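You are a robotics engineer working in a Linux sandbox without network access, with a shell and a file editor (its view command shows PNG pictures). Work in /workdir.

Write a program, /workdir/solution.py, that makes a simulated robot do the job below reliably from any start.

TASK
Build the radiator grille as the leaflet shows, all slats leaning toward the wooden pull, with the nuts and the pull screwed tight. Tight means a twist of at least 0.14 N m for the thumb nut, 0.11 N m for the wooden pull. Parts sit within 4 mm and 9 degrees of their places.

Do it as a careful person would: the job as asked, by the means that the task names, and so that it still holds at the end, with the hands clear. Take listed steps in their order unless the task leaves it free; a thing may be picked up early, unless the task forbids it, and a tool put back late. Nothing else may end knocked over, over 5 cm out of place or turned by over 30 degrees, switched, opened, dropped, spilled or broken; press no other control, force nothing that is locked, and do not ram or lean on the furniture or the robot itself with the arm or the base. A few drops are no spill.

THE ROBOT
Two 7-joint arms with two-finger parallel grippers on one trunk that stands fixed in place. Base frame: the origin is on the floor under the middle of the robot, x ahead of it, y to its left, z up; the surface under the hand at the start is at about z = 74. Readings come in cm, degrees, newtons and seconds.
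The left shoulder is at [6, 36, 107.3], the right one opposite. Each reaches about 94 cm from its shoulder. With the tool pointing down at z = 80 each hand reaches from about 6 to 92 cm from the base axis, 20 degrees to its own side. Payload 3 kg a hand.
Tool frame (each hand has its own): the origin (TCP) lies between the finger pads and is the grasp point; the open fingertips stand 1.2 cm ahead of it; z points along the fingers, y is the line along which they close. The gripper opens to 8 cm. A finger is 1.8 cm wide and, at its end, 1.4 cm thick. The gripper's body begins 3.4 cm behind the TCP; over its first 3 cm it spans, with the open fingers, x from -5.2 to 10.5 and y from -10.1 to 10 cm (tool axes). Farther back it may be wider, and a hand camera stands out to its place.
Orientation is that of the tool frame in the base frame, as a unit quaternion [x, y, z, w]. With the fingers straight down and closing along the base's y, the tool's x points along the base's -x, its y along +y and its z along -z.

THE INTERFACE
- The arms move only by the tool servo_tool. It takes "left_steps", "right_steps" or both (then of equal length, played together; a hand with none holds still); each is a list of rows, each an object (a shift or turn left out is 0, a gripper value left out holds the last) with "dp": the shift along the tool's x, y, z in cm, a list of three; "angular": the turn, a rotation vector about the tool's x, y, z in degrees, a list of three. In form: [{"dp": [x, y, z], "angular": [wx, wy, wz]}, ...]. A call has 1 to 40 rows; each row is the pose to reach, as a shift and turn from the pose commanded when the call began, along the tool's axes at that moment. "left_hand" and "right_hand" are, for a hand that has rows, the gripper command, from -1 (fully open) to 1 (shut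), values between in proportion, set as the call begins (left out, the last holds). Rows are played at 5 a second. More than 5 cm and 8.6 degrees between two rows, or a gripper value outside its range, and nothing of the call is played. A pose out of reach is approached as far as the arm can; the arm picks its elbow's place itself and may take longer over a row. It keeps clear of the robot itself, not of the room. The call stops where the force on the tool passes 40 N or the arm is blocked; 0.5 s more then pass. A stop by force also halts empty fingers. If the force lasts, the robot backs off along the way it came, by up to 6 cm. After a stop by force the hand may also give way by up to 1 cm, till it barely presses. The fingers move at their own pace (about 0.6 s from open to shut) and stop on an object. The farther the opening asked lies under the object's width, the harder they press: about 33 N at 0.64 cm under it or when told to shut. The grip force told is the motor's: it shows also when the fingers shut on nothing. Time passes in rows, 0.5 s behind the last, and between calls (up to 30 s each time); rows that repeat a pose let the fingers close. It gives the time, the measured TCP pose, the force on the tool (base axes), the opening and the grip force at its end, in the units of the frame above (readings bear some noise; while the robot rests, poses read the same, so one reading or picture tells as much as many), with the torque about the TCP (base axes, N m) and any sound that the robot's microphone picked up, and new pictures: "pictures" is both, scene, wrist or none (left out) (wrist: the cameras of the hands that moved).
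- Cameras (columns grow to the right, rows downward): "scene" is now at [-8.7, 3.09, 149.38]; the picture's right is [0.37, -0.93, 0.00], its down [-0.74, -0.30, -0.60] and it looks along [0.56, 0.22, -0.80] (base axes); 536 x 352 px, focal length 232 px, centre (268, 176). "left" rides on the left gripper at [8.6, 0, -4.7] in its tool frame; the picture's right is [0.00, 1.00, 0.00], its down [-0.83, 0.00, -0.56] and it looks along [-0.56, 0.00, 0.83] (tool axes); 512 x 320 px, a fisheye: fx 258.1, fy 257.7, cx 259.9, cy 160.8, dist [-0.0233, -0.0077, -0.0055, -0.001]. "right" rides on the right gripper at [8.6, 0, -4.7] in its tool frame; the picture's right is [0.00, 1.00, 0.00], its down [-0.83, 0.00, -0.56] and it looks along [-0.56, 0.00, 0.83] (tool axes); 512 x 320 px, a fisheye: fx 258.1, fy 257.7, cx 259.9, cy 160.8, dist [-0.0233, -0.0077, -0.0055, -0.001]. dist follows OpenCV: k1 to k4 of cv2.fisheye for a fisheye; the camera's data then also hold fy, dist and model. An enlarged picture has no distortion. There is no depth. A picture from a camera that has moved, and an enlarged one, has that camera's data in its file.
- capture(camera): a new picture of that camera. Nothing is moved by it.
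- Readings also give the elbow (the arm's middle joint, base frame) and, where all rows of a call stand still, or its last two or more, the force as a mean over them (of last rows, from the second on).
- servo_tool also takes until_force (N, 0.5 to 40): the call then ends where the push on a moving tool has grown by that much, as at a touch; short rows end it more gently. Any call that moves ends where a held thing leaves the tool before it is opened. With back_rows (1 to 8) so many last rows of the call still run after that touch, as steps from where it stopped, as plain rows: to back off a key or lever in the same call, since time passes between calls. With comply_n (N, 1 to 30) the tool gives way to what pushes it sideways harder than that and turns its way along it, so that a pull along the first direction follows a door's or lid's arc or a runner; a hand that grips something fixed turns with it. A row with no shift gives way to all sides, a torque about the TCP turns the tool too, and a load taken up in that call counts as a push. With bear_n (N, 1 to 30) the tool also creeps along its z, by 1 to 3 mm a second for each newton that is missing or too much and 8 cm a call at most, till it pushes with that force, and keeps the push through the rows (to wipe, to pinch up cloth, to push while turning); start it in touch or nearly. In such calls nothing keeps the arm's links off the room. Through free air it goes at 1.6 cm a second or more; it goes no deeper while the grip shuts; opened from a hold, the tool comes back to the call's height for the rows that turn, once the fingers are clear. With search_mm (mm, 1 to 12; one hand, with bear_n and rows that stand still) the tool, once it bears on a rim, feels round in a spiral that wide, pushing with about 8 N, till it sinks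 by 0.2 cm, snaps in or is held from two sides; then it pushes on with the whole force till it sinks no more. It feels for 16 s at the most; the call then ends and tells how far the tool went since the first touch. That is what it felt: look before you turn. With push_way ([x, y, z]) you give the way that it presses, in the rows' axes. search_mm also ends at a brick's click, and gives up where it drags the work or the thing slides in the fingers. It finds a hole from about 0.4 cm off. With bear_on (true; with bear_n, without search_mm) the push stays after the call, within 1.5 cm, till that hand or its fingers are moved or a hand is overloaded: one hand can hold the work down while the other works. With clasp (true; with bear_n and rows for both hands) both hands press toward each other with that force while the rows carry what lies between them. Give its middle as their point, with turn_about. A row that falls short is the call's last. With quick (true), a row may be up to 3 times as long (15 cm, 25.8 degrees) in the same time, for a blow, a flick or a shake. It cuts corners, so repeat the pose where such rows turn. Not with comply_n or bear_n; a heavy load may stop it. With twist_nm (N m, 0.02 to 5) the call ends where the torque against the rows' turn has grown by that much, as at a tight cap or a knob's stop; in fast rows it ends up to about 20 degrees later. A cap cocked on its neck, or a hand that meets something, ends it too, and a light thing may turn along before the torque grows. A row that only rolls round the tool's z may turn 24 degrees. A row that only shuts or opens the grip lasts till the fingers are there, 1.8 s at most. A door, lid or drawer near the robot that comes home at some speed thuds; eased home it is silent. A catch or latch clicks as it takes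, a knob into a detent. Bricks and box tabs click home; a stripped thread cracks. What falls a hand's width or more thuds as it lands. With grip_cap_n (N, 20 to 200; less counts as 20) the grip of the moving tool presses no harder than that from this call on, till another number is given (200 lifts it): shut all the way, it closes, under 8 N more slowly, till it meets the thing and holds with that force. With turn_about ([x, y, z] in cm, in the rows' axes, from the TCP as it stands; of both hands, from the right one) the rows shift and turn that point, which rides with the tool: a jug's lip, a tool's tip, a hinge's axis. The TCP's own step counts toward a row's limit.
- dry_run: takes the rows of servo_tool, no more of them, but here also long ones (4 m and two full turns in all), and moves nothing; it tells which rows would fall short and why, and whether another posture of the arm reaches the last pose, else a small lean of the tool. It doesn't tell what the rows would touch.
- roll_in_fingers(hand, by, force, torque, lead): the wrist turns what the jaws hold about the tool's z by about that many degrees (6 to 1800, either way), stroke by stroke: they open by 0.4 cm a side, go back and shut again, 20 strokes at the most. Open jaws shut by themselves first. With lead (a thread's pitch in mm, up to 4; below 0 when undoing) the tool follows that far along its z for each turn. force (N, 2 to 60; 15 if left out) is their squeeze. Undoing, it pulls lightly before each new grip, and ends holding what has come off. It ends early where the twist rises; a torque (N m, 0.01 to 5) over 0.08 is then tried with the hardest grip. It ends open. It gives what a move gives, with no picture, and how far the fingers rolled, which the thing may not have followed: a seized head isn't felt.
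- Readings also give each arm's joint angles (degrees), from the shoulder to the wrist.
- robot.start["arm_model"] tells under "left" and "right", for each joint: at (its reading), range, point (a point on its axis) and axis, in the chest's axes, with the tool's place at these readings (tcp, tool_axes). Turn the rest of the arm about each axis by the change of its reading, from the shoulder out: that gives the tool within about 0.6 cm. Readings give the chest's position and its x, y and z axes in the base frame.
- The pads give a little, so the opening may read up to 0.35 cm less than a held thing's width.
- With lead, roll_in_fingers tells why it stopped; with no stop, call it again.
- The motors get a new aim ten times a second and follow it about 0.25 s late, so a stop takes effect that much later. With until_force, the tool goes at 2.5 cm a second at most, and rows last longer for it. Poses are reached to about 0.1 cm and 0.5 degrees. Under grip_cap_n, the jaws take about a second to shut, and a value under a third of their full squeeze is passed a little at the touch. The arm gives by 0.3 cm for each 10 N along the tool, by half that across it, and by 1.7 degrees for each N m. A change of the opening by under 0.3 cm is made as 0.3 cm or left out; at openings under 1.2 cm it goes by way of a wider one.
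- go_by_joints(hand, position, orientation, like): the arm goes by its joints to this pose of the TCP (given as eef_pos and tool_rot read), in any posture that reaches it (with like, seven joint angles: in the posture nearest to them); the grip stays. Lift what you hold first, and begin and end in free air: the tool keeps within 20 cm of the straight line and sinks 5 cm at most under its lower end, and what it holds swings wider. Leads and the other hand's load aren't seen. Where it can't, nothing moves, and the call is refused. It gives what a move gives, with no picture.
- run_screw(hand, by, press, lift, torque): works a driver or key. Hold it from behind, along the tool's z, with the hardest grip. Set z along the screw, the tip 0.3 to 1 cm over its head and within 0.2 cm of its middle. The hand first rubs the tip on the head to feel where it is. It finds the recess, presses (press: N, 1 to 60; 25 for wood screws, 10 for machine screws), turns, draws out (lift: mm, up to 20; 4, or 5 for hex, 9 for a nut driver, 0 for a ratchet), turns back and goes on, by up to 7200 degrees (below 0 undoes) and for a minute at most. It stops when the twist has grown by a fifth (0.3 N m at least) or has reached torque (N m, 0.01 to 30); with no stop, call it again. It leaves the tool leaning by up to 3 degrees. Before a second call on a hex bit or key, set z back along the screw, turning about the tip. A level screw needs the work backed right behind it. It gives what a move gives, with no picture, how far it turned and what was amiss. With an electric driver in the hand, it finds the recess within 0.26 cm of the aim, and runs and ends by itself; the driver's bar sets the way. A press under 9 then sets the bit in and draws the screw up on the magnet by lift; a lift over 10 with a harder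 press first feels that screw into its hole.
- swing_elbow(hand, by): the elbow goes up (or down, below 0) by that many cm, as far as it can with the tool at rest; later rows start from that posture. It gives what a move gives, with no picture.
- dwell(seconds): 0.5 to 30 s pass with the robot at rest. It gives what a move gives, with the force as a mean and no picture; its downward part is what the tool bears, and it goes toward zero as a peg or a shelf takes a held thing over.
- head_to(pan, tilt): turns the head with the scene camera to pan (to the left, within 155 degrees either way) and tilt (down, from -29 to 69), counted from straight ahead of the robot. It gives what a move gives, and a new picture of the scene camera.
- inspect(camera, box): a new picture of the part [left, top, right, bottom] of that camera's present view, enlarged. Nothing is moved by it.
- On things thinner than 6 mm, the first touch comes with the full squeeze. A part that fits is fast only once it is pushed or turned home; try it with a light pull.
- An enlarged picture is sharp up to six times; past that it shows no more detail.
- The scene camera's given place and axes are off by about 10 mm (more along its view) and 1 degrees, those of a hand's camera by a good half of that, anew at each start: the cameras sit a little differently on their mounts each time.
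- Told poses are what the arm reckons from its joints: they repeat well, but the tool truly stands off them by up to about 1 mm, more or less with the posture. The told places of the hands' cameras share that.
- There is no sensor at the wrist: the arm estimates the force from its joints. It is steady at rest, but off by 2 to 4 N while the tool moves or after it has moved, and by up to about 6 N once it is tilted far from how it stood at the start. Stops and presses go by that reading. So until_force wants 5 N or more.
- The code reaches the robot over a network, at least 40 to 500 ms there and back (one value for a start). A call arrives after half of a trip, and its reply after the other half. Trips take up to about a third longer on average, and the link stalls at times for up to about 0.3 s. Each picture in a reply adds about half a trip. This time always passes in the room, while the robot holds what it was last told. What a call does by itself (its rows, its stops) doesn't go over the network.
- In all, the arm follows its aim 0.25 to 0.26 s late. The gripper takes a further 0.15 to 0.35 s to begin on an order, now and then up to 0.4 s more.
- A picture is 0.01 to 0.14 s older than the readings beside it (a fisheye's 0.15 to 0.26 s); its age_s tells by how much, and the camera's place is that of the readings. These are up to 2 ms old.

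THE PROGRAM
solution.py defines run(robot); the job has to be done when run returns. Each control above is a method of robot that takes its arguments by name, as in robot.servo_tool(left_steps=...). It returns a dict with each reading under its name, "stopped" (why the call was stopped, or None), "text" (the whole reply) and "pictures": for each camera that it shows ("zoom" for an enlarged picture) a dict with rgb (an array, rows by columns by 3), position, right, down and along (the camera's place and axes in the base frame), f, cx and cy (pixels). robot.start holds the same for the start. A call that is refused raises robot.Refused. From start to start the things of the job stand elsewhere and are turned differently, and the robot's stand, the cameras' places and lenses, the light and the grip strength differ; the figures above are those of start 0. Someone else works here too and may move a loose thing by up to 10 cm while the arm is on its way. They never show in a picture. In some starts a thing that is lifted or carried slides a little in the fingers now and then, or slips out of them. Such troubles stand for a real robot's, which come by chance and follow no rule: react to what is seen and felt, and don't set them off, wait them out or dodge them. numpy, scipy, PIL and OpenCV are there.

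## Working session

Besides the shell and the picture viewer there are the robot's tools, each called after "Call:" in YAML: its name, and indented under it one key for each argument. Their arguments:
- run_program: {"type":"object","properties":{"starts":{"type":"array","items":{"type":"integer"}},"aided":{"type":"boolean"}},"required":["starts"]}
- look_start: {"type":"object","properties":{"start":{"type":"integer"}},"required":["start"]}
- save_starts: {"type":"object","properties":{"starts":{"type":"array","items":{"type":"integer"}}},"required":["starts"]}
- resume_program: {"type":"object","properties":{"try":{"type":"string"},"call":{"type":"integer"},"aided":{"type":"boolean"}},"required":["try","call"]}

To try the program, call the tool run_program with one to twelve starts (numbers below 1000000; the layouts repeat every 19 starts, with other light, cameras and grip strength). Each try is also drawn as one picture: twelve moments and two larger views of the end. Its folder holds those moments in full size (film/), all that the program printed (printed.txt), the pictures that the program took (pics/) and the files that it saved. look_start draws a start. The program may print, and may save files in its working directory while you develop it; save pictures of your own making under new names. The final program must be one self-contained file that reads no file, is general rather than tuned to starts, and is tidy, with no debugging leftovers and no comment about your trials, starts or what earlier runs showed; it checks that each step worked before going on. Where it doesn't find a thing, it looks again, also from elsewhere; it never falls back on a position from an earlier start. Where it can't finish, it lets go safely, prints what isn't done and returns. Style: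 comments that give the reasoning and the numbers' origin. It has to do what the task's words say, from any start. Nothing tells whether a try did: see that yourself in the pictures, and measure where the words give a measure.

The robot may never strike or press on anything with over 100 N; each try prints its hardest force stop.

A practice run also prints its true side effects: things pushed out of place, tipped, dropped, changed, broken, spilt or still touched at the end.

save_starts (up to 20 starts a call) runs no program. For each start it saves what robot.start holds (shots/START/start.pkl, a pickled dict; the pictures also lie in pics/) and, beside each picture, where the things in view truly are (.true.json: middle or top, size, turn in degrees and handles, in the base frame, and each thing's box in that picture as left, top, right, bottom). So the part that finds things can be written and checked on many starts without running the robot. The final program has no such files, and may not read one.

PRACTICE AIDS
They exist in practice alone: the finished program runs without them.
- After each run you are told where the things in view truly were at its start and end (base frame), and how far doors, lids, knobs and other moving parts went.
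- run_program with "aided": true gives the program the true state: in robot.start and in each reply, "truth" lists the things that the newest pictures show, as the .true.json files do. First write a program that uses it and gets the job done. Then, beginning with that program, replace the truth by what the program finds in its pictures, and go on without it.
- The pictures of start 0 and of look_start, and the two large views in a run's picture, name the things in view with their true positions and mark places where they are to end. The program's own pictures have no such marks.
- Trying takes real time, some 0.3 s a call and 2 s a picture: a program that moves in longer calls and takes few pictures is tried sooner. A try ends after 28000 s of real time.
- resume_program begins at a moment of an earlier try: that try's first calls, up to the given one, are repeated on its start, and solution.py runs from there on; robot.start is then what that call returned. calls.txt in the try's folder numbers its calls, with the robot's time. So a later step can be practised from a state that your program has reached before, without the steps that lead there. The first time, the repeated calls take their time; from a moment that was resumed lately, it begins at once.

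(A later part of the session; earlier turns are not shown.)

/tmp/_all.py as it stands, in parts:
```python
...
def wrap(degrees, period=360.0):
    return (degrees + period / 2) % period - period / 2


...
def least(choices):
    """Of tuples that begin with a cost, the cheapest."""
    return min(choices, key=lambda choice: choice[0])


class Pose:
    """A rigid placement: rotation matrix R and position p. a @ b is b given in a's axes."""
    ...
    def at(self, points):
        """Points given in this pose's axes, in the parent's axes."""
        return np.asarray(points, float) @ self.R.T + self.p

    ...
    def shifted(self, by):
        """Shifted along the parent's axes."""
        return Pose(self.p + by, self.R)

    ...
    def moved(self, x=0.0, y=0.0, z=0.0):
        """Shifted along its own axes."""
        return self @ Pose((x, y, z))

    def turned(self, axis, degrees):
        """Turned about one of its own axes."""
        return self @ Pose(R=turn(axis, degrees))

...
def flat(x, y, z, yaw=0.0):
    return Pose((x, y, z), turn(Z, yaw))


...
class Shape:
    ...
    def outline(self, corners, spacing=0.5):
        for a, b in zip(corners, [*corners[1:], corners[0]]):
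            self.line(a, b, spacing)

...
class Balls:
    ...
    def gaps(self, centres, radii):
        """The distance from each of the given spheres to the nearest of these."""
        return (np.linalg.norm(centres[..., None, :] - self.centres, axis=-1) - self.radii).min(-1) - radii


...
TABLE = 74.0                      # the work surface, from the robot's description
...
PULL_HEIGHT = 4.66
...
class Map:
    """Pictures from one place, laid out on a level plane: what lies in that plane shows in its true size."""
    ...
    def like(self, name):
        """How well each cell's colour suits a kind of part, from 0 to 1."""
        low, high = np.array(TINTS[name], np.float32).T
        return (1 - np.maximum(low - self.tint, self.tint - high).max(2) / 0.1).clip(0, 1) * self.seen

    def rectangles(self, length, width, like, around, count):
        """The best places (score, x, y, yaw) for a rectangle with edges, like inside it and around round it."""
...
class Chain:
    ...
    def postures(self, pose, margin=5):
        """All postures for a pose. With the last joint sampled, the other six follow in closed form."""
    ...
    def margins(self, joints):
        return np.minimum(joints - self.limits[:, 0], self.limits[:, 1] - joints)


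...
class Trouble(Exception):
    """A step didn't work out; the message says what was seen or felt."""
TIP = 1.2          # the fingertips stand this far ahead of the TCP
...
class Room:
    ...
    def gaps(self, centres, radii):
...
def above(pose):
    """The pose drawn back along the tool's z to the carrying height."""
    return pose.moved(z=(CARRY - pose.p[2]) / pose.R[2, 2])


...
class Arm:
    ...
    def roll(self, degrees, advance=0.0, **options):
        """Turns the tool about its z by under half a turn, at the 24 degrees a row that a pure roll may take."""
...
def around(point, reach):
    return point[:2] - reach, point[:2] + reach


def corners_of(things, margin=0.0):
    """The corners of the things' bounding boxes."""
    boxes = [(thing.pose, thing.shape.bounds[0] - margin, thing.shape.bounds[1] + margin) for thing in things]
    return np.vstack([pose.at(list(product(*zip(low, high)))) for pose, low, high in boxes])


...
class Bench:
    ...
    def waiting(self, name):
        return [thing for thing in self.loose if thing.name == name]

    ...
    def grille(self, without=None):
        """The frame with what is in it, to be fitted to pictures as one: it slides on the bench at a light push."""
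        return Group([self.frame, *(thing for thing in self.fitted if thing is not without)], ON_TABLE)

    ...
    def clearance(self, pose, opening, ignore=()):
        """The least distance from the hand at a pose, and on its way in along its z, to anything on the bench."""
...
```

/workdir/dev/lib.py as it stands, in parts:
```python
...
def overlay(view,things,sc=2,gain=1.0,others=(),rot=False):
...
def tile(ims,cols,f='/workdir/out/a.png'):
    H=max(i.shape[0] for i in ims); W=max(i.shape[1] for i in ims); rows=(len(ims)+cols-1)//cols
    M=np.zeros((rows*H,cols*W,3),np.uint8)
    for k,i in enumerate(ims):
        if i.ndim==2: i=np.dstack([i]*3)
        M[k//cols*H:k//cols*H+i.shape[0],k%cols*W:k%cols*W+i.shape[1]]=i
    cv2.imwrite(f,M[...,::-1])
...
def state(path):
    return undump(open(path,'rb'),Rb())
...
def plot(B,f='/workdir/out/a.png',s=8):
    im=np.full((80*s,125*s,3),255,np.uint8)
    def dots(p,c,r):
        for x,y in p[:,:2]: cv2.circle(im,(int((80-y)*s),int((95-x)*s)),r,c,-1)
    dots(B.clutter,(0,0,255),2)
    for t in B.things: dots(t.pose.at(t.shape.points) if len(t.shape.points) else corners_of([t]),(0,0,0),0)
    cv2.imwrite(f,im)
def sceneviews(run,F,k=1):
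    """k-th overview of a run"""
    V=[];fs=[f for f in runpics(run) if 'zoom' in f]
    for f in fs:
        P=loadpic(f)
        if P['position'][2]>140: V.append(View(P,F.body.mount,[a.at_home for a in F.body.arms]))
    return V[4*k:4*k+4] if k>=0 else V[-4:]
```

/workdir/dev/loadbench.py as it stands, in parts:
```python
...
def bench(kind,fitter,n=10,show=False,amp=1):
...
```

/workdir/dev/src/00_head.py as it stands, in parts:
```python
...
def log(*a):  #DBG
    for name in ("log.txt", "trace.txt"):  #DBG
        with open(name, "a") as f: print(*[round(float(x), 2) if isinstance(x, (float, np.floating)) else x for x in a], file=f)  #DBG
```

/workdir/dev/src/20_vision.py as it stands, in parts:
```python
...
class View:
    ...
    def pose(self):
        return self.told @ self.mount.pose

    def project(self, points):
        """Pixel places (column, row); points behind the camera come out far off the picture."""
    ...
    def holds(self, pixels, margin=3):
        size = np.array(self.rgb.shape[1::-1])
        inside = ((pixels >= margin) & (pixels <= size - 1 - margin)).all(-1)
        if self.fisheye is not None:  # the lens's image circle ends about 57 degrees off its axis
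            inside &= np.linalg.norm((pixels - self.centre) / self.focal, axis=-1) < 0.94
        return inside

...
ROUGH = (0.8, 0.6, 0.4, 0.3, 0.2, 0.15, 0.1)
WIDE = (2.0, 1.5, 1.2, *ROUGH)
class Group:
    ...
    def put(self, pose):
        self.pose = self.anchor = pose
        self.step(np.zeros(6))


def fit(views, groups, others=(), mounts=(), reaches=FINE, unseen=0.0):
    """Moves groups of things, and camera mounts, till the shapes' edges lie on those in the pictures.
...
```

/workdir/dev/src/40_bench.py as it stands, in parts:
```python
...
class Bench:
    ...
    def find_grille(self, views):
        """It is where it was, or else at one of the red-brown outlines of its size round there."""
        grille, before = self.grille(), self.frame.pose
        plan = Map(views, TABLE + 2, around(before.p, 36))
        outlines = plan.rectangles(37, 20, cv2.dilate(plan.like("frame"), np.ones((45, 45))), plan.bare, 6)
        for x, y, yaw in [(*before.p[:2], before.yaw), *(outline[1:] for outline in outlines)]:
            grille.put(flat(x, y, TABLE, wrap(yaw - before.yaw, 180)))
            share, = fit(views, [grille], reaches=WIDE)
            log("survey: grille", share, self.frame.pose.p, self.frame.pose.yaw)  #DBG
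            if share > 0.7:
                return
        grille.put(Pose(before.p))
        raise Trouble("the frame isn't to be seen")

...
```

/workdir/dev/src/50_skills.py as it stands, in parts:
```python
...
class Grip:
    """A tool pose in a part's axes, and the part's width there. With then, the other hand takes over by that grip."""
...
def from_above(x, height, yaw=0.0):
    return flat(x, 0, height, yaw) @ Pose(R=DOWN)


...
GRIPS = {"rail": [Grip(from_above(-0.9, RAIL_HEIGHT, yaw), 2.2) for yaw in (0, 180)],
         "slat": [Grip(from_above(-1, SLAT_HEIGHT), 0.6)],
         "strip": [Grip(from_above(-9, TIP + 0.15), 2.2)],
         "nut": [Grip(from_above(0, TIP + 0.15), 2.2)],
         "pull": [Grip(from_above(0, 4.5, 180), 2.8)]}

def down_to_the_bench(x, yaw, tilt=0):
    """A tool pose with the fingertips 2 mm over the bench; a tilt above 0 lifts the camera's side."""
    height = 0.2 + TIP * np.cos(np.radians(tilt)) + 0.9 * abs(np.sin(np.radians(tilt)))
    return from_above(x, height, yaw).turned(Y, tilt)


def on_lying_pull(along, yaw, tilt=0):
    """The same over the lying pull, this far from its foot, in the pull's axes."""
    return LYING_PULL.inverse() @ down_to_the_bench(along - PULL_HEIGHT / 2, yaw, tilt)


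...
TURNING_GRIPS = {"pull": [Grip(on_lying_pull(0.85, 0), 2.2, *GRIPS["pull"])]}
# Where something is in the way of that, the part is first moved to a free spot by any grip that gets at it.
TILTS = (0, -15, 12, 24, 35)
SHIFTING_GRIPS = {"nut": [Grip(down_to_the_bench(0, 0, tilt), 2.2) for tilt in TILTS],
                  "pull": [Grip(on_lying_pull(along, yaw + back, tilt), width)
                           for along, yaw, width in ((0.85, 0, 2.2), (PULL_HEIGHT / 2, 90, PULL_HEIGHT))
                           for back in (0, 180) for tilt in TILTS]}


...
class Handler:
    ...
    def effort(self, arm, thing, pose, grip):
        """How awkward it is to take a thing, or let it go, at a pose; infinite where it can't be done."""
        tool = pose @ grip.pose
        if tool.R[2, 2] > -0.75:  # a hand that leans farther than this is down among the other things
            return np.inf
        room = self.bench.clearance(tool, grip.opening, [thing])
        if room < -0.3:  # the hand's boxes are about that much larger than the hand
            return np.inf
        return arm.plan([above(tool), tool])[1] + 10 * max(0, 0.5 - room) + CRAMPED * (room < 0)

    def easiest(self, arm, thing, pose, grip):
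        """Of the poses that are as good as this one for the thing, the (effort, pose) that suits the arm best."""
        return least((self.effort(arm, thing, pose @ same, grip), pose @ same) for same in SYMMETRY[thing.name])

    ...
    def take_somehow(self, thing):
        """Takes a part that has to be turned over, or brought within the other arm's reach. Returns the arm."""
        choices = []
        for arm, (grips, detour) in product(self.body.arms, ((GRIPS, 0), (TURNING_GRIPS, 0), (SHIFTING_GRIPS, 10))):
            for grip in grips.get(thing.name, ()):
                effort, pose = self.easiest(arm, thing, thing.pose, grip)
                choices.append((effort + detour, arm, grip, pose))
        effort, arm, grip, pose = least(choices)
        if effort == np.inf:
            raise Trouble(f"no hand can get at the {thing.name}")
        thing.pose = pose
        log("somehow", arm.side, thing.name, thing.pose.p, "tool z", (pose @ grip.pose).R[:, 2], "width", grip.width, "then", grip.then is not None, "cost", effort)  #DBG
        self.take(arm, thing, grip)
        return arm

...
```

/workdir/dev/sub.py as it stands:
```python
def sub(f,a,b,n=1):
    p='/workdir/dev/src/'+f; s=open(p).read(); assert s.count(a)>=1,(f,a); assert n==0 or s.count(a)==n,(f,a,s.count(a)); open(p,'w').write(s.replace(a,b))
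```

```bash
cd /workdir/dev; cat src/60_fitter.py src/90_debug.py; cat lib.py truth.py feas.py
```

```text
# ----------------------------------------------------------------------------------------------
# Building the grille
# ----------------------------------------------------------------------------------------------

TORQUES = {"nut": 0.2, "pull": 0.17}  # N m: what the task asks for, and 0.06 for the error of the reading
ONTO_THREAD = 0.42                    # a nut or the pull slips this far onto its stud before the thread takes
STROKE = 170                          # degrees that the hand turns before it takes a new grip
TRIES = 6                             # mishaps in a row before giving up
# Where a bar is tried when it misses its studs: by most of a hole's play, along, across and about its middle.
NUDGES = [flat(x, y, 0, yaw) for x, y, yaw in ((0, 0, 0), (0, 0, 0.5), (0, 0, -0.5), (0.15, 0, 0), (-0.15, 0, 0),
                                               (0, 0.15, 0), (0, -0.15, 0))]


class Fitter(Handler):
    def __init__(self, robot):
        super().__init__(robot)
        self.slack = []  # (thing, seat, arm) for what sits on its stud but isn't tight yet

    def free_seats(self, name):
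        frame = self.bench.frame
        taken = [frame.pose.local(thing.pose.p)[:2] for thing in self.bench.fitted if thing.name == name]
        return [seat for seat in SEATS[name] if all(np.linalg.norm(seat.p[:2] - spot) > 1 for spot in taken)]

    def next_step(self):
        if self.slack:
            return self.tighten
        for name in SEATS:
            seats = self.free_seats(name)
            if seats:
                return partial(self.fit_part, name, seats[:1] if name == "slat" else seats)
        return None

    def build(self):
        self.find_the_work()
        mishaps = 0
        while self.next_step():
            try:
                if mishaps:
                    self.recover()
                self.next_step()()
                mishaps = 0
                if sum(t.name in ("slat",) for t in self.bench.fitted) in (0, 11): dump(self, "s%d.pkl" % self.body.calls)  #DBG
            except Trouble as trouble:
                mishaps += 1
                log("TROUBLE", self.body.clock, trouble); dump(self, "t%d.pkl" % self.body.calls); [arm.look() for arm in self.body.arms if arm.aim.p[2] < 110]  #DBG
                if mishaps == TRIES:
                    raise
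                print(f"Looking again, as {trouble}.")

    def find_the_work(self):
        for pan, tilt in (14, 50), (0, 45), (30, 50):
            try:
                return self.bench.get_bearings(pan, tilt)
            except Trouble as trouble:
                print(f"Looking from elsewhere, as {trouble}.")
        raise Trouble("the work can't be made out")

    def free_hands(self):
        """Opens an empty hand and draws it back; sets down what a hand still holds."""
        for arm in sorted(self.body.arms, key=lambda arm: arm.load is not None):
            if arm.load is not None and arm.opening > 0.25:
                self.set_down(arm)
            elif arm.aim.apart(arm.home)[0] > 1:
                if arm.load in self.bench.loose:  # it has slipped out, and has to be found anew
                    self.bench.loose.remove(arm.load)
                arm.load = None
                arm.set_opening(min(arm.opening + 0.8, 8))
                arm.slide(arm.aim.moved(z=-3))
            arm.park()

    def recover(self):
        self.free_hands()
        self.bench.survey()

    def fit_part(self, name, seats):
        arm, seat = self.fetch(name, seats)
        thing, frame = arm.load, self.bench.frame
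        arm.travel(above(frame.pose @ seat @ arm.grip.pose), frame.pose @ seat @ arm.grip.pose)
        self.look_at_load(arm, grille=True)
        put = self.into_slots if name == "slat" else self.onto_thread if name in TORQUES else self.over_studs
        height = put(arm, seat)
        self.let_go(arm)
        self.confirm(arm, thing, seat.shifted(height * Z))
        self.bench.loose.remove(thing)
        self.bench.fitted.append(thing)
        if name in TORQUES:
            self.slack.append((thing, seat, arm))

    def into_slots(self, arm, seat):
        """Slides a slat in along its lean, as far as the fingers have room; the last bit it slides by itself."""
        bench, slat = self.bench, arm.load
        for attempt in range(3):
            goal = bench.frame.pose @ seat @ arm.hold.inverse()
            early = next((back for back in np.arange(0.1, 1.0, 0.1)
                          if bench.clearance(goal.moved(z=-back), arm.grip.opening, [slat]) > 0.3), 1.0)
            arm.slide(goal.moved(z=-3.4))
            short = arm.feel(goal.moved(z=-early), TOUCH, 0.3)
            log("  early", early, "short", short)  #DBG
            if short < 0.25:
                return 0.0
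            arm.slide(goal.moved(z=-6))
            self.look_at_load(arm, grille=True)
        raise Trouble(f"the slat stays {short:.1f} cm short of its place")

    def over_studs(self, arm, seat):
        """Lowers a rail or a strip over its two studs."""
        frame, bar, tip = self.bench.frame, arm.load, STUD_TOP - seat.p[2]
        for nudge in NUDGES:
            goal = frame.pose @ seat @ nudge @ arm.hold.inverse()
            arm.slide(goal.shifted((tip + 0.6) * Z))
            arm.feel(goal.shifted((tip - 0.8) * Z), TOUCH, 0.2)
            # An end that misses its stud tips the bar in the fingers with too little force to be felt, and
            # farther down the other end would jam. So there is a look when it is just on.
            self.look_at_load(arm)
            ends = bar.pose.at([(STUD_X, 0, 0), (-STUD_X, 0, 0)])[:, 2] - TABLE - STUD_TOP
            log("  ends", ends, arm.force)  #DBG
            if ends.max() < -0.35:
                break
            arm.slide(arm.aim.shifted(3 * Z), 1.0)
            self.look_at_load(arm, grille=True)
        else:
            raise Trouble(f"the {bar.name} doesn't go onto its studs")
        for _ in range(4):
            short = arm.feel(goal.shifted(0.1 * Z), TOUCH, 0.3)
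            log("  short", short, arm.force)  #DBG
            if short < 0.5:
                break
            # It rubs. Shrinking circles leave the frame with its studs in the middle of the holes.
            self.spiral(arm, np.linspace(0.25, 0.05, 16))
        return 0.0

    def onto_thread(self, arm, seat):
        """Sets a nut or the pull on its stud. Returns how far above its seat it is then."""
        name = arm.load.name
        tip = (PULL_STUD_TOP if name == "pull" else STUD_TOP) - seat.p[2]
        goal = self.bench.frame.pose @ seat.shifted((tip - ONTO_THREAD) * Z) @ arm.hold.inverse()
        arm.slide(goal.shifted(Z))
        for reach in 0.2, 0.3, 0.4, 0.5:
            arm.feel(goal.shifted(-0.4 * Z), TOUCH, 0.15)
            short = arm.pose.p[2] - goal.p[2]
            log("  short", short, arm.force)  #DBG
            # Heights are known to about a millimetre, so in doubt it feels round for the hole once.
            if short < (0.08 if reach == 0.2 else ONTO_THREAD / 2):
                return tip - ONTO_THREAD
            self.spiral(arm, np.r_[np.linspace(0.08, reach, 16), np.linspace(reach, 0.05, 8)], press=0.15)
        raise Trouble(f"the {name} doesn't go onto its stud")

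    @staticmethod
    def spiral(arm, radii, press=0.0):
        """Circles about the tool's axis, 8 rows a round. The arm gives 0.15 cm for a press of 5 N."""
        middle, angles = arm.aim, np.arange(len(radii)) * np.pi / 4
        arm.servo([*(middle.moved(r * np.cos(a), r * np.sin(a), press) for r, a in zip(radii, angles)), middle])

    def confirm(self, arm, thing, seat):
        """Looks whether a part that has been let go is in its seat, well within the 4 mm and 9 degrees allowed."""
        bench = self.bench
        arm.slide(above(arm.aim).moved(x=2))
        thing.pose = bench.frame.pose @ seat
        view = arm.look(corners_of([thing], 5) if thing.name in TORQUES else None)
        fit([view], [Group([*bench.grille(thing).things, thing], ON_TABLE)], bench.things, reaches=ROUGH)
        place = bench.frame.pose @ seat
        share, = fit([view], [Group([thing], FREE / 10)], bench.others(thing))
        if share < 0.75:  # it may have stuck on its way in, at one end or both
            stuck = [place.moved(z=up).turned(Y, tilt) for up in (0.6, 1.3, 2.2) for tilt in (0, -4, 4)]
            share = best_fit([view], thing, [thing.pose, *stuck], FREE / 5, bench.others(thing))
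        distance, angle = place.apart(thing.pose)
        log("  confirm", share, bench.frame.pose.local(thing.pose.p) - seat.p, angle)  #DBG
        if share < MATCH and thing in bench.loose:
            bench.loose.remove(thing)
        if share < MATCH or distance > 0.3 or angle > 6:
            raise Trouble(f"the {thing.name} doesn't sit in its place")

    def plan_strokes(self, arm, goal, opening):
        """The tool's pose in the middle of the widest stroke that there is room for, and that stroke's angle."""
        joints, cost = arm.plan([above(goal), goal])
        if cost == np.inf:
            raise Trouble(f"the {arm.side} hand can't reach {goal.p.round()}")
        # The servo shares a roll among the joints, which swings the elbow by about 0.08 cm a degree.
        elbow_room = self.body.room.gaps(arm.balls(joints).centres[Chain.ELBOW], Chain.RADII[Chain.ELBOW]).min()
        widest = np.clip(2 * (elbow_room - 2) / 0.08, 60, STROKE) // 10
        # Turns that leave the last joint 40 degrees short of its ends, the middle of its range first.
        turns = arm.chain.roll_sense * (arm.chain.limits[6].mean() - joints[6]) + np.arange(-120, 121, 10)
        low_things = self.bench.others(*self.body.room.leaflets)
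        free = np.array([self.bench.clearance(goal.turned(Z, angle), opening, low_things) > 0.3 for angle in turns])
        for steps in range(int(widest), 2, -1):
            for first in sorted(range(len(turns) - steps), key=lambda k: abs(2 * k + steps - len(turns))):
                middle = goal.turned(Z, turns[first] + 5 * steps)
                if free[first:first + steps + 1].all() and arm.plan([above(middle), middle])[1] < np.inf:
                    return middle, 10.0 * steps
        raise Trouble("there is no room to turn the hand")

    def tighten(self):
        """Spins a nut or the pull down in long strokes, and has the robot feel its way through the last turn."""
        (thing, seat, arm), = self.slack
        frame, (grip,) = self.bench.frame, GRIPS[thing.name]
        # The pads are long enough for the whole way down, so every stroke starts at the same height.
        goal = (self.easiest(arm, thing, frame.pose @ seat, grip)[1] @ grip.pose).shifted(0.1 * Z)
        middle, stroke = self.plan_strokes(arm, goal, grip.opening + 0.5)
        arm.other.park()
        arm.travel(above(middle), middle)
        arm.set_opening(grip.opening)
        arm.slide(middle.moved(z=-3))
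        if arm.feel(middle, TOUCH) > 0.3:
            raise Trouble(f"the fingers met something on the way down to the {thing.name}")
        start, pitch = middle.turned(Z, -stroke / 2), THREAD_MM / 10
        turns = (frame.pose.local(thing.pose.p)[2] - seat.p[2]) / pitch
        log("  turns", turns, "stroke", stroke, self.body.clock)  #DBG
        for _ in range(int((min(turns, 6) - 1) * 360 / stroke)):
            arm.roll_to(start)
            arm.set_opening(0)
            if not self.holds(arm, grip):
                raise Trouble(f"the fingers shut to {arm.opening} cm, which isn't the {thing.name}'s width")
            arm.roll(stroke, pitch * stroke / 360)
            thing.pose = thing.pose.moved(z=-pitch * stroke / 360)
            arm.set_opening(grip.opening)
        for _ in range(int(8 * 360 / stroke)):
            arm.roll_to(start)
            arm.slide(start)
            reply = self.body.call("roll_in_fingers", hand=arm.side, by=stroke, force=15,
                                   torque=TORQUES[thing.name], lead=THREAD_MM)
            arm.aim = arm.pose
            self.body.trace("   rolled", arm.pose.p, arm.joints, reply["stopped"])  #DBG
            if "rose to the torque" in reply["text"]:
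                break
            if reply["stopped"]:
                raise Trouble(reply["stopped"])
        else:
            raise Trouble(f"the {thing.name} doesn't get tight")
        arm.grip = grip
        self.let_go(arm)
        self.confirm(arm, thing, seat)
        self.slack.clear()

    def undone(self):
        counts = {name: len(self.free_seats(name)) for name in SEATS}
        return [*(f"tightening the {thing.name}" for thing, *_ in self.slack),
                *(f"fitting {count} x {name}" for name, count in counts.items() if count)]


def run(robot):
    fitter = Fitter(robot)
    try:
        fitter.build()
    except Trouble as trouble:
        print(f"Giving up, as {trouble}. Not done: {', '.join(fitter.undone())}.")
    else:
        print("The grille is built; the nuts and the pull are tight.")
    with suppress(Trouble):
        fitter.free_hands()
    print("clock", fitter.body.clock, "calls", fitter.body.calls)  #DBG
def dump(B, name):  #DBG
    import io  #DBG
    class P(pickle.Pickler):  #DBG
        def persistent_id(self, o):  #DBG
            if o is B.body.robot: return ('robot',)  #DBG
            if isinstance(o, Shape):  #DBG
                for k, v in SHAPES.items():  #DBG
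                    if v is o: return ('shape', k)  #DBG
            if isinstance(o, type) and globals().get(o.__name__) is o: return ('class', o.__name__)  #DBG
            if isinstance(o, np.ndarray) and o.ndim == 3 and o.size > 100000: return ('image', o.shape)  #DBG
    with open(name, 'wb') as f: P(f, 2).dump(B)  #DBG
def undump(f, robot):  #DBG
    class U(pickle.Unpickler):  #DBG
        def persistent_load(self, k):  #DBG
            return robot if k[0] == 'robot' else SHAPES[k[1]] if k[0] == 'shape' else globals()[k[1]] if k[0] == 'class' else np.zeros(k[1], np.float32)  #DBG
    return U(f).load()  #DBG
def resume(robot, path):  #DBG
    F = undump(open(path, 'rb'), robot)  #DBG
    F.body.call('dwell', seconds=0.5)  #DBG
    return F  #DBG
import glob, json, pickle, os
_src=''.join(open(f).read() for f in sorted(glob.glob('/workdir/dev/src/*.py')))
open('/tmp/_all.py','w').write(_src)
exec(compile(_src,'/tmp/_all.py','exec'))
np.set_printoptions(precision=3,suppress=True,linewidth=170)
def loadpic(f):
    p={k:(np.array(v) if isinstance(v,list) else v) for k,v in json.load(open(f[:-4]+'.json')).items()}
    p['rgb']=cv2.imread(f)[...,::-1].copy(); return p
def overlay(view,things,sc=2,gain=1.0,others=(),rot=False):
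    im=(255*np.clip(view.rgb*gain/255.,0,1)**0.7).astype(np.uint8)
    im=cv2.resize(im,None,fx=sc,fy=sc,interpolation=cv2.INTER_CUBIC)
    for t in things:
        e=Edges(view,t,[o for o in (*things,*others) if o is not t])
        if not len(e.points): continue
        px=view.project(t.pose.at(e.points))
        for u in (px+0.5)*sc-0.5:
            cv2.circle(im,(int(round(u[0]*8)),int(round(u[1]*8))),6,(0,255,255),-1,cv2.LINE_AA,3)
    return im[::-1,::-1].copy() if rot else im
def plane(view,pose,ur,vr,s,gain=1,grid=1):
    us=np.arange(ur[0],ur[1]-1e-6,1/s); vs=np.arange(vr[1],vr[0]+1e-6,-1/s)
    P=np.stack([*np.meshgrid(us,vs),np.zeros((len(vs),len(us)))],-1)
    im=cv2.remap(view.rgb,view.project(pose.at(P)).astype(np.float32),None,cv2.INTER_CUBIC)
    im=(255*np.clip(im/255.*gain,0,1)**0.7).astype(np.uint8).copy()
    if grid:
        for u in np.arange(np.ceil(ur[0]/grid)*grid,ur[1],grid):
            x=int(round((u-ur[0])*s)); cv2.line(im,(x,0),(x,8),(255,255,0),1); cv2.putText(im,'%g'%u,(x+1,20),0,0.4,(255,255,0),1)
            for v in np.arange(np.ceil(vr[0]/grid)*grid,vr[1],grid):
                y=int(round((vr[1]-v)*s)); cv2.circle(im,(x,y),1,(0,255,255),-1)
        for v in np.arange(np.ceil(vr[0]/grid)*grid,vr[1],grid):
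            y=int(round((vr[1]-v)*s)); cv2.putText(im,'%g'%v,(1,y),0,0.4,(255,255,0),1)
    return im
def tile(ims,cols,f='/workdir/out/a.png'):
    H=max(i.shape[0] for i in ims); W=max(i.shape[1] for i in ims); rows=(len(ims)+cols-1)//cols
    M=np.zeros((rows*H,cols*W,3),np.uint8)
    for k,i in enumerate(ims):
        if i.ndim==2: i=np.dstack([i]*3)
        M[k//cols*H:k//cols*H+i.shape[0],k%cols*W:k%cols*W+i.shape[1]]=i
    cv2.imwrite(f,M[...,::-1])
class Rb: pass
def state(path):
    return undump(open(path,'rb'),Rb())
def runpics(run):
    return sorted(glob.glob(f'/workdir/runs/{run}/pics/*.png'))
def plot(B,f='/workdir/out/a.png',s=8):
    im=np.full((80*s,125*s,3),255,np.uint8)
    def dots(p,c,r):
        for x,y in p[:,:2]: cv2.circle(im,(int((80-y)*s),int((95-x)*s)),r,c,-1)
    dots(B.clutter,(0,0,255),2)
    for t in B.things: dots(t.pose.at(t.shape.points) if len(t.shape.points) else corners_of([t]),(0,0,0),0)
    cv2.imwrite(f,im)
def sceneviews(run,F,k=1):
    """k-th overview of a run"""
    V=[];fs=[f for f in runpics(run) if 'zoom' in f]
    for f in fs:
        P=loadpic(f)
        if P['position'][2]>140: V.append(View(P,F.body.mount,[a.at_home for a in F.body.arms]))
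    return V[4*k:4*k+4] if k>=0 else V[-4:]
from lib import *
def truth(s):
    T={}
    for c in ('scene','left','right'):
        for t in json.load(open(f'/workdir/shots/{s}/pics/000_{c}.true.json'))['things']: T[(t['name'],tuple(t['centre']))]=t
    out={}
    for t in T.values():
        n={'grille frame':'frame','slotted rail':'rail','cover strip':'strip','louvre slat':'slat'}[t['name']]
        out.setdefault(n,[]).append(flat(t['centre'][0],t['centre'][1],t['foot_top_z'][0],t['yaw']+(90 if n=='slat' else 0)))
    return out
import sys,time; sys.path.insert(0,'/workdir/dev')
from sv import *
import lib
os.chdir('/tmp')
def bench(s):
    Bd,W,V=load(s); T=truth(s%19)
    p,R,Bd.mount.bench_tint=pickle.load(open(f'/workdir/out/sm{s}.pkl','rb')); Bd.mount.pose=Pose(p,R)
    F=Fitter(Bd.robot); F.body=F.bench.body=Bd; B=F.bench
    Bd.whole['scene']=W
    B.frame=part('frame',T['frame'][0]); B.map_room(V)
    old=dict(LOOKOUTS); LOOKOUTS.update(left=[],right=[])
    for a in Bd.arms: a.aim=a.home
    B.take_stock(V,RESTS); LOOKOUTS.update(old)
    return F,T,V
if __name__=='__main__':
  for s in map(int,sys.argv[1:]):
    t=time.time(); F,T,V=bench(s); B=F.bench
    bad=[(th.name,th.pose.p[:2].round(),round(th.sureness,2)) for th in B.loose if th.name in T and min(np.linalg.norm(th.pose.p-p.p) for p in T[th.name])>0.7]
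    line='%d yaw %d miss %s bad %s '%(s,B.frame.pose.yaw,B.missing(),bad)
    dump(F,f'/workdir/out/bench{s}.pkl')
    for name in SEATS:
        line+=' | '+name
        while F.free_seats(name) and B.waiting(name):
            seats=F.free_seats(name)[:1 if name=='slat' else 9]
            th,(e,*way)=F.choose(B.waiting(name),seats)
            if e<(CRAMPED if name in SHIFTING_GRIPS else np.inf):
                line+=' %s%.0f'%(way[0].side[0],e); place=way[3]
            else:
                ch=[(F.easiest(a,th,th.pose,g)[0],a.side[0],k,i) for a in F.body.arms for k,G in (('G',GRIPS),('T',TURNING_GRIPS),('S',SHIFTING_GRIPS)) for i,g in enumerate(G.get(name,()))]
                line+=' RELAY'+''.join('(%.0f%s%s%d)'%least([c for c in ch if c[2]==k]) for k in sorted({c[2] for c in ch}))
                place=B.frame.pose@min(seats,key=lambda q:-(B.frame.pose@q).p[1])
                line+='put'+str([round(min(F.easiest(a,th,place,GRIPS[name][0])[0],999)) for a in F.body.arms])
            th.pose=place; B.loose.remove(th); B.fitted.append(th)
    sw=min(B.clearance(B.frame.pose@q@y@GRIPS[n][0].pose.shifted(0.1*Z),GRIPS[n][0].opening,B.others(*B.body.room.leaflets)) for n in('nut',) for q in SEATS[n] for y in SYMMETRY[n])
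    print(line,'sweep %.1f'%sw,'%.0fs'%(time.time()-t),flush=True)
```

```bash
cd /workdir/dev; cat _snip.py; ls /workdir/runs | tail -12; ls /workdir/runs/025_start2 /workdir/runs/025_start10; cat sv.py
```

```text
from truth import *
F=state('/workdir/out/bench19.pkl'); B=F.bench
nut=max(B.waiting('nut'),key=lambda t:t.pose.p[0]); print(nut.pose.p,[(l.pose.p,l.pose.yaw) for l in F.body.room.leaflets])
res=[]
for a in F.body.arms:
  for yaw,tilt,lean in product(range(0,360,10),(-35,-20,0,20,35,45,55),(-20,-10,0,10,20)):
    tool=flat(*nut.pose.p)@down_to_the_bench(0,yaw,tilt).turned(X,lean).shifted(3*abs(np.sin(np.radians(lean)))*Z)
    room=B.clearance(tool,3,[nut])
    if room<-0.3: continue
    J=a.chain.postures(tool)
    if len(J): res.append((abs(lean),-a.gaps(J).max(),a.side,yaw,tilt,lean,round(room,2),round(a.plan([above(tool),tool])[1],1),a.chain.margins(J).min(1).max().round()))
for r in sorted(res)[:25]: print(r)
022_start2
022_start4
022_start5
022_start6
022_start7
022_start8
023_start3
024_start3
025_start10
025_start2
025_start3
025_start9
/workdir/runs/025_start10:
calls.txt
film
film.png
log.txt
pics
printed.txt
s108.pkl
solution.py
t134.pkl
t149.pkl
t153.pkl
t157.pkl
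t161.pkl
t165.pkl
t71.pkl
trace.txt

/workdir/runs/025_start2:
calls.txt
film
film.png
log.txt
pics
printed.txt
s335.pkl
s358.pkl
s383.pkl
s404.pkl
s446.pkl
s475.pkl
s519.pkl
s541.pkl
s65.pkl
s85.pkl
solution.py
t239.pkl
t574.pkl
t585.pkl
t589.pkl
t593.pkl
t597.pkl
t601.pkl
trace.txt
from truth import *
class Rb: pass
def mkview(t,m,bl=()):
    rgb,p,R,f,c=t
    return View(dict(rgb=rgb,position=p,right=R[:,0],down=R[:,1],along=R[:,2],f=f[0],cx=c[0],cy=c[1]),m,bl)
def load(s):
    D=pickle.load(open(glob.glob(f'/workdir/runs/01[34]_start{s}/survey.pkl')[0],'rb'))
    r=Rb(); r.start=pickle.load(open(f'/workdir/shots/{s%19}/start.pkl','rb'))
    B=Body(r)
    for a,q in zip(B.arms,D['q']): a.joints=q
    V=[mkview(t,B.mount,[a.balls() for a in B.arms]) for t in D['tiles']]
    return B,V[0],V[1:]
```

```bash
cd /workdir/dev; ./r <<'E'
import time
os.chdir('/tmp')
ims=[]
for run,pk,tr in (('025_start2','t585.pkl',(48.3,40.8,-94)),('025_start10','t153.pkl',(47.1,8.0,-100))):
    F=state(f'/workdir/runs/{run}/{pk}'); B=F.bench
    V=sceneviews(run,F,-1)
    print(run,B.frame.pose.p,B.frame.pose.yaw,[t.name for t in B.fitted])
    g=B.grille(); before=B.frame.pose
    g.put(flat(tr[0],tr[1],TABLE,wrap(tr[2]-before.yaw,180)))
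    print('from truth',fit(V,[g],reaches=ROUGH),B.frame.pose.p,B.frame.pose.yaw)
    plan = Map(V, TABLE + 2, around(before.p, 36))
    t=time.time()
    print(np.array(plan.rectangles(37, 20, cv2.dilate(plan.like("frame"), np.ones((45, 45))), plan.bare, 6)),time.time()-t)
    best=max(V,key=lambda v:v.holds(v.project(corners_of([B.frame]))).sum())
    ims.append(overlay(best,g.things,1))
tile(ims,2)
E
```

```text
025_start2 [52.733 20.867 74.   ] -92.74207564225435 ['rail', 'rail', 'slat', 'slat', 'slat', 'slat', 'slat', 'slat', 'slat', 'slat', 'slat', 'slat', 'slat', 'strip', 'strip', 'nut', 'nut', 'nut']
from truth [np.float64(0.8648648648648649)] [48.16  40.708 74.   ] -94.14357169213771
[[ 1.562 46.668 36.885 87.027]
 [ 1.271 51.11  56.46  85.135]
 [ 1.097 56.741 32.279 15.135]
 [ 1.083 78.225 20.183 90.811]] 1.0716004371643066
025_start10 [56.67 10.7  74.  ] -81.6262879375566 ['rail']
from truth [np.float64(0.8602569093032308)] [47.22  7.88 74.  ] -100.07234794548661
[[  1.992  45.478   8.228  79.459]
 [  1.182  44.92  -14.3     0.   ]
 [  1.042  55.985  -1.409  94.595]] 1.2745063304901123
```

View /workdir/out/a.png

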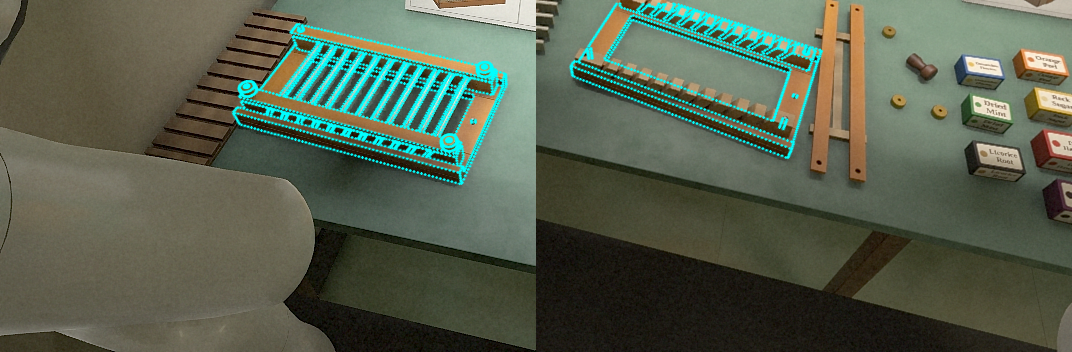

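```bash
cd /workdir/dev; ./r <<'E'
from sub import sub
sub('40_bench.py','''        outlines = plan.rectangles(37, 20, cv2.dilate(plan.like("frame"), np.ones((45, 45))), plan.bare, 6)
        for x, y, yaw in [(*before.p[:2], before.yaw), *(outline[1:] for outline in outlines)]:
            grille.put(flat(x, y, TABLE, wrap(yaw - before.yaw, 180)))
''','''        outlines = plan.rectangles(37, 20, cv2.dilate(plan.like("frame"), np.ones((45, 45))), plan.bare, 3)
        # An outline may be some 4 cm off, which is more than the fit makes up for among so many like edges.
        guesses = [flat(x, y, TABLE, yaw).moved(along, across) for _, x, y, yaw in outlines
                   for along, across in product((0, -3.5, 3.5), (0, -2, 2))]
        for guess in [before, *guesses]:
            grille.put(flat(*guess.p, wrap(guess.yaw - before.yaw, 180)))
''')
E
./r <<'E'
import time
os.chdir('/tmp')
for run,pk,tr in (('025_start2','t585.pkl',(48.3,40.8,-94)),('025_start10','t153.pkl',(47.1,8.0,-100))):
    F=state(f'/workdir/runs/{run}/{pk}'); B=F.bench
    V=sceneviews(run,F,-1)
    open('log.txt','w'); t=time.time()
    B.find_grille(V); print(open('log.txt').read(),time.time()-t)
E
```

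```text
survey: grille 0.19 [52.201 21.283 74.   ] -94.55
survey: grille 0.48 [46.833 37.448 74.   ] -94.15
survey: grille 0.57 [47.92  37.382 74.   ] -94.17
survey: grille 0.48 [45.141 37.562 74.   ] -92.51
survey: grille 0.45 [46.506 32.975 74.   ] -94.22
survey: grille 0.55 [47.595 32.896 74.   ] -94.19
survey: grille 0.42 [45.048 33.04  74.   ] -92.98
survey: grille 0.68 [47.064 40.762 74.   ] -94.03
survey: grille 0.86 [48.16  40.708 74.   ] -94.14
 9.837848663330078
survey: grille 0.11 [56.368 10.633 74.   ] -80.41
survey: grille 0.51 [45.588  8.211 74.   ] -100.22
survey: grille 0.86 [47.22  7.88 74.  ] -100.07
 1.946908950805664
```

```bash
cd /workdir/dev; ./r <<'E'
from sub import sub
sub('40_bench.py','''        for guess in [before, *guesses]:
            grille.put(flat(*guess.p, wrap(guess.yaw - before.yaw, 180)))
            share, = fit(views, [grille], reaches=WIDE)
            log("survey: grille", share, self.frame.pose.p, self.frame.pose.yaw)  #DBG
            if share > 0.7:
                return
        grille.put(Pose(before.p))
        raise Trouble("the frame isn't to be seen")
''','''        results = [(-0.65, Pose(before.p))]
        for guess in [before, *guesses]:
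            grille.put(flat(*guess.p, wrap(guess.yaw - before.yaw, 180)))
            share, = fit(views, [grille], reaches=WIDE)
            log("survey: grille", share, self.frame.pose.p, self.frame.pose.yaw)  #DBG
            if share > 0.78:
                return
            results.append((-share, grille.pose))
        grille.put(least(results)[1])
        if least(results) is results[0]:
            raise Trouble("the frame isn't to be seen")
''')
F=state('/workdir/out/bench19.pkl'); B=F.bench
plot(B)
print([(l.pose.p,l.pose.yaw) for l in F.body.room.leaflets])
a=cv2.imread('/workdir/out/a.png'); b=cv2.imread('/workdir/start0/pics/000_scene.png'); b=cv2.resize(b,None,fx=1.8,fy=1.8)
tile([a[...,::-1],b[...,::-1]],2)
E
```

```text
[(array([ 74.522, -44.06 ,  74.   ]), np.float64(-0.021515367203389698)), (array([73.759, 28.044, 74.   ]), np.float64(2.2594124473722452))]
```

View /workdir/out/a.png

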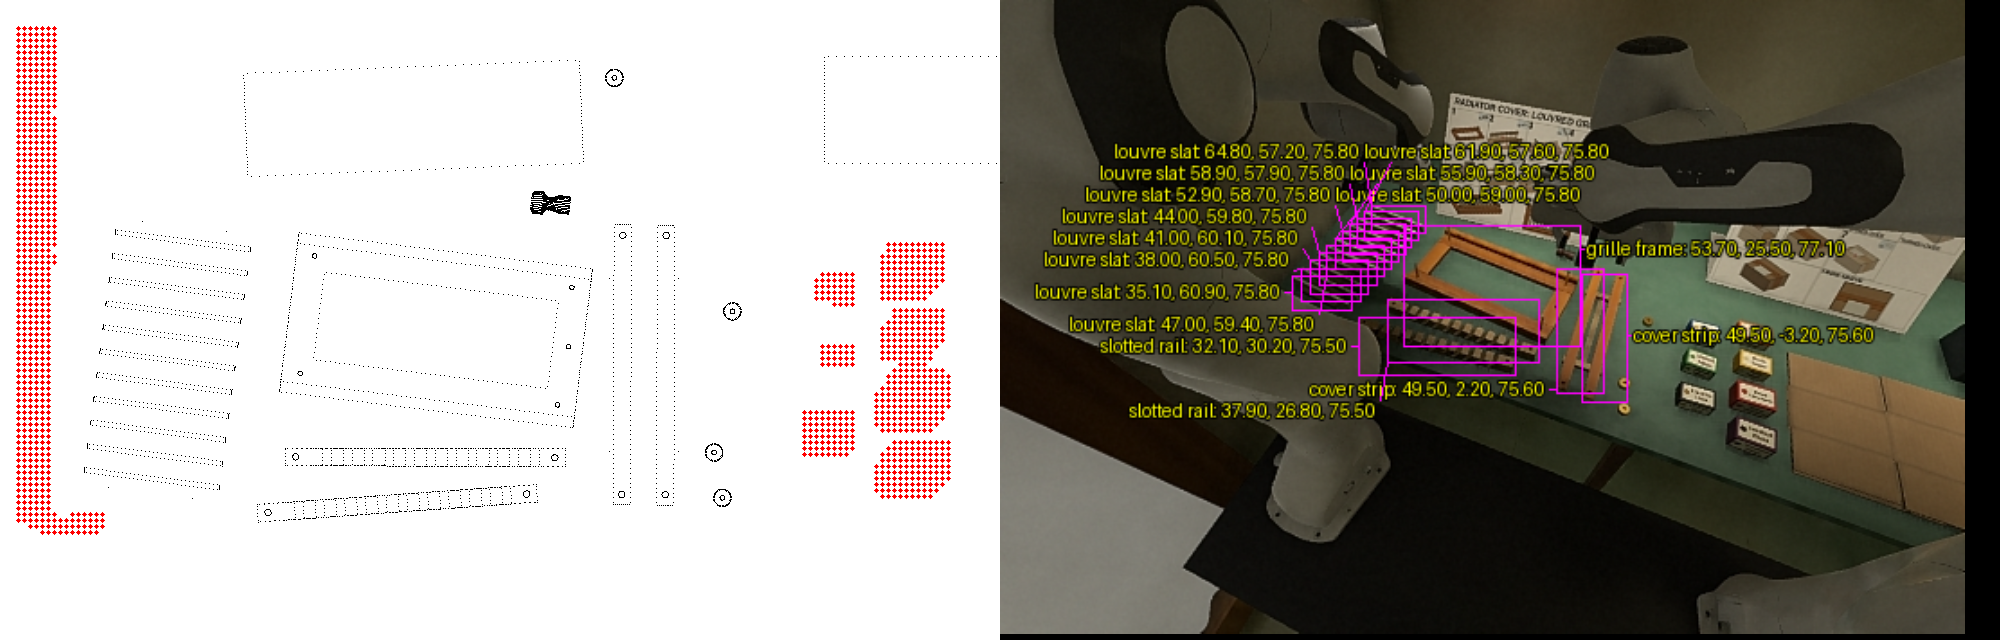

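```bash
cd /workdir/dev; ./r <<'E'
from sub import sub
sub('50_skills.py','''def down_to_the_bench(x, yaw, tilt=0):
    """A tool pose with the fingertips 2 mm over the bench; a tilt above 0 lifts the camera's side."""
    height = 0.2 + TIP * np.cos(np.radians(tilt)) + 0.9 * abs(np.sin(np.radians(tilt)))
    return from_above(x, height, yaw).turned(Y, tilt)
''','''def down_to_the_bench(x, yaw, tilt=0, lean=0):
    """A tool pose with the fingertips 2 mm over the bench. A tilt above 0 lifts the camera, a lean one finger."""
    pose = from_above(x, 0, yaw).turned(Y, tilt).turned(X, lean)
    return pose.shifted((0.2 - pose.at(list(product((-0.9, 0.9), (-2.9, 2.9), [TIP])))[:, 2].min()) * Z)
''')
sub('50_skills.py','''TILTS = (0, -15, 12, 24, 35)
SHIFTING_GRIPS = {"nut": [Grip(down_to_the_bench(0, 0, tilt), 2.2) for tilt in TILTS],
                  "pull": [Grip(on_lying_pull(along, yaw + back, tilt), width)
                           for along, yaw, width in ((0.85, 0, 2.2), (PULL_HEIGHT / 2, 90, PULL_HEIGHT))
                           for back in (0, 180) for tilt in TILTS]}
''','''TILTS = (0, 12, -15, 24, 35, 45, 53)  # beyond these, the camera or the hand's body would touch the bench
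SHIFTING_GRIPS = {"nut": [Grip(down_to_the_bench(0, yaw, tilt, lean), 2.2)
                          for lean in (0, -10, 10) for tilt in TILTS for yaw in (0, 10, 20)],
                  "pull": [Grip(on_lying_pull(along, yaw + back, tilt), width) for tilt in TILTS for back in (0, 180)
                           for along, yaw, width in ((0.85, 0, 2.2), (PULL_HEIGHT / 2, 90, PULL_HEIGHT))]}
''')
sub('50_skills.py','''        if tool.R[2, 2] > -0.75:  # a hand that leans farther than this is down among the other things''','''        if tool.R[2, 2] > -0.55:  # if the hand leans farther, the wrist is down among the things on the bench''')
sub('50_skills.py','''        choices = []
        for arm, (grips, detour) in product(self.body.arms, ((GRIPS, 0), (TURNING_GRIPS, 0), (SHIFTING_GRIPS, 10))):
            for grip in grips.get(thing.name, ()):
                effort, pose = self.easiest(arm, thing, thing.pose, grip)
                choices.append((effort + detour, arm, grip, pose))
        effort, arm, grip, pose = least(choices)
''','''        choices = []
        for grips, detour in (GRIPS, 0), (TURNING_GRIPS, 0), (SHIFTING_GRIPS, 10):
            for grip, arm in product(grips.get(thing.name, ()), self.body.arms):
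                if not choices or least(choices)[0] > detour + 4 * bool(detour):  # no easy way is known yet
                    effort, pose = self.easiest(arm, thing, thing.pose, grip)
                    choices.append((effort + detour, arm, grip, pose))
        effort, arm, grip, pose = least(choices)
''')
sub('60_fitter.py','''            if not self.holds(arm, grip):
                raise Trouble(f"the fingers shut to {arm.opening} cm, which isn't the {thing.name}'s width")
            arm.roll(''','''            if arm.opening < grip.width / 2:
                self.bench.fitted.remove(self.slack.pop()[0])
                raise Trouble(f"the fingers shut to {arm.opening} cm: the {thing.name} isn't on its stud")
            arm.roll(''')
E
./r <<'E'
import time
os.chdir('/tmp')
class Done(Exception): pass
def take(self,arm,thing,grip):
    t=thing.pose@grip.pose
    print(arm.side,t.p,t.R[:,2],'clear',self.bench.clearance(t,grip.opening,[thing]),arm.plan([above(t),t]), arm.gaps(arm.plan([t])[0][None])); raise Done
Handler.take=take
for s in (19,20):
    F=state(f'/workdir/out/bench{s}.pkl'); B=F.bench
    for a in F.body.arms: a.chain.roll_sense=-a.sign
    nut=max(B.waiting('nut'),key=lambda t:t.pose.p[0]); t0=time.time()
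    open('log.txt','w')
    try: F.take_somehow(nut)
    except (Done,Trouble) as e: print(repr(e))
    print(open('log.txt').read(),time.time()-t0)
E
```

```text
Trouble('no hand can get at the nut')
 1.930403232574463
right [ 76.628 -16.092  75.35 ] [-0.  0. -1.] clear 0.449999999999676 (array([16.905, 45.298, -1.55 , 79.217,  1.334, 55.496, 15.   ]), np.float64(2.5890610411076893)) [1.526]
Done()
somehow right nut [ 76.628 -16.092  74.   ] tool z [-0.  0. -1.] width 2.2 then False cost 3.09
 0.10346651077270508
```

```bash
cd /workdir/dev; ./r <<'E'
F=state('/workdir/out/bench19.pkl'); B=F.bench
nut=max(B.waiting('nut'),key=lambda t:t.pose.p[0]); print(nut.pose.p,nut.pose.yaw)
res=[]
for a in F.body.arms:
  for yaw,tilt,lean in product(range(0,360,10),(-25,-15,0,12,24,35,45,50,53,55),(-30,-20,-10,0,10,20,30)):
    tool=flat(*nut.pose.p)@down_to_the_bench(0,yaw,tilt,lean)
    J=a.chain.postures(tool)
    if not len(J): continue
    room=B.clearance(tool,3,[nut])
    if room<-0.3: continue
    res.append((abs(lean),round(-a.gaps(J).max(),1),a.side,yaw,tilt,lean,round(room,2),round(a.plan([above(tool),tool])[1],1),a.chain.margins(J).min(1).max().round(),tool.p[2].round(2)))
for r in sorted(res)[:45]: print(*r)
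E
```

```text
[85.269  3.205 74.   ] 0.1032081923451253
10 -0.3 right 250 50 -10 -0.24 inf 8.0 75.97
10 -0.2 right 250 53 -10 0.27 inf 8.0 75.93
10 -0.1 right 220 55 10 -0.21 inf 10.0 75.9
10 -0.1 right 250 55 -10 0.5 inf 8.0 75.9
10 0.2 right 240 55 -10 -0.27 inf 10.0 75.9
20 -0.7 right 260 53 -20 -0.0 8.2 11.0 76.19
20 -0.6 right 210 55 20 -0.2 8.6 11.0 76.15
20 -0.5 right 260 55 -20 0.32 8.9 11.0 76.15
30 -2.0 right 100 -25 30 -0.13 4.5 11.0 76.84
30 -1.6 right 90 -25 30 -0.13 4.7 14.0 76.84
```

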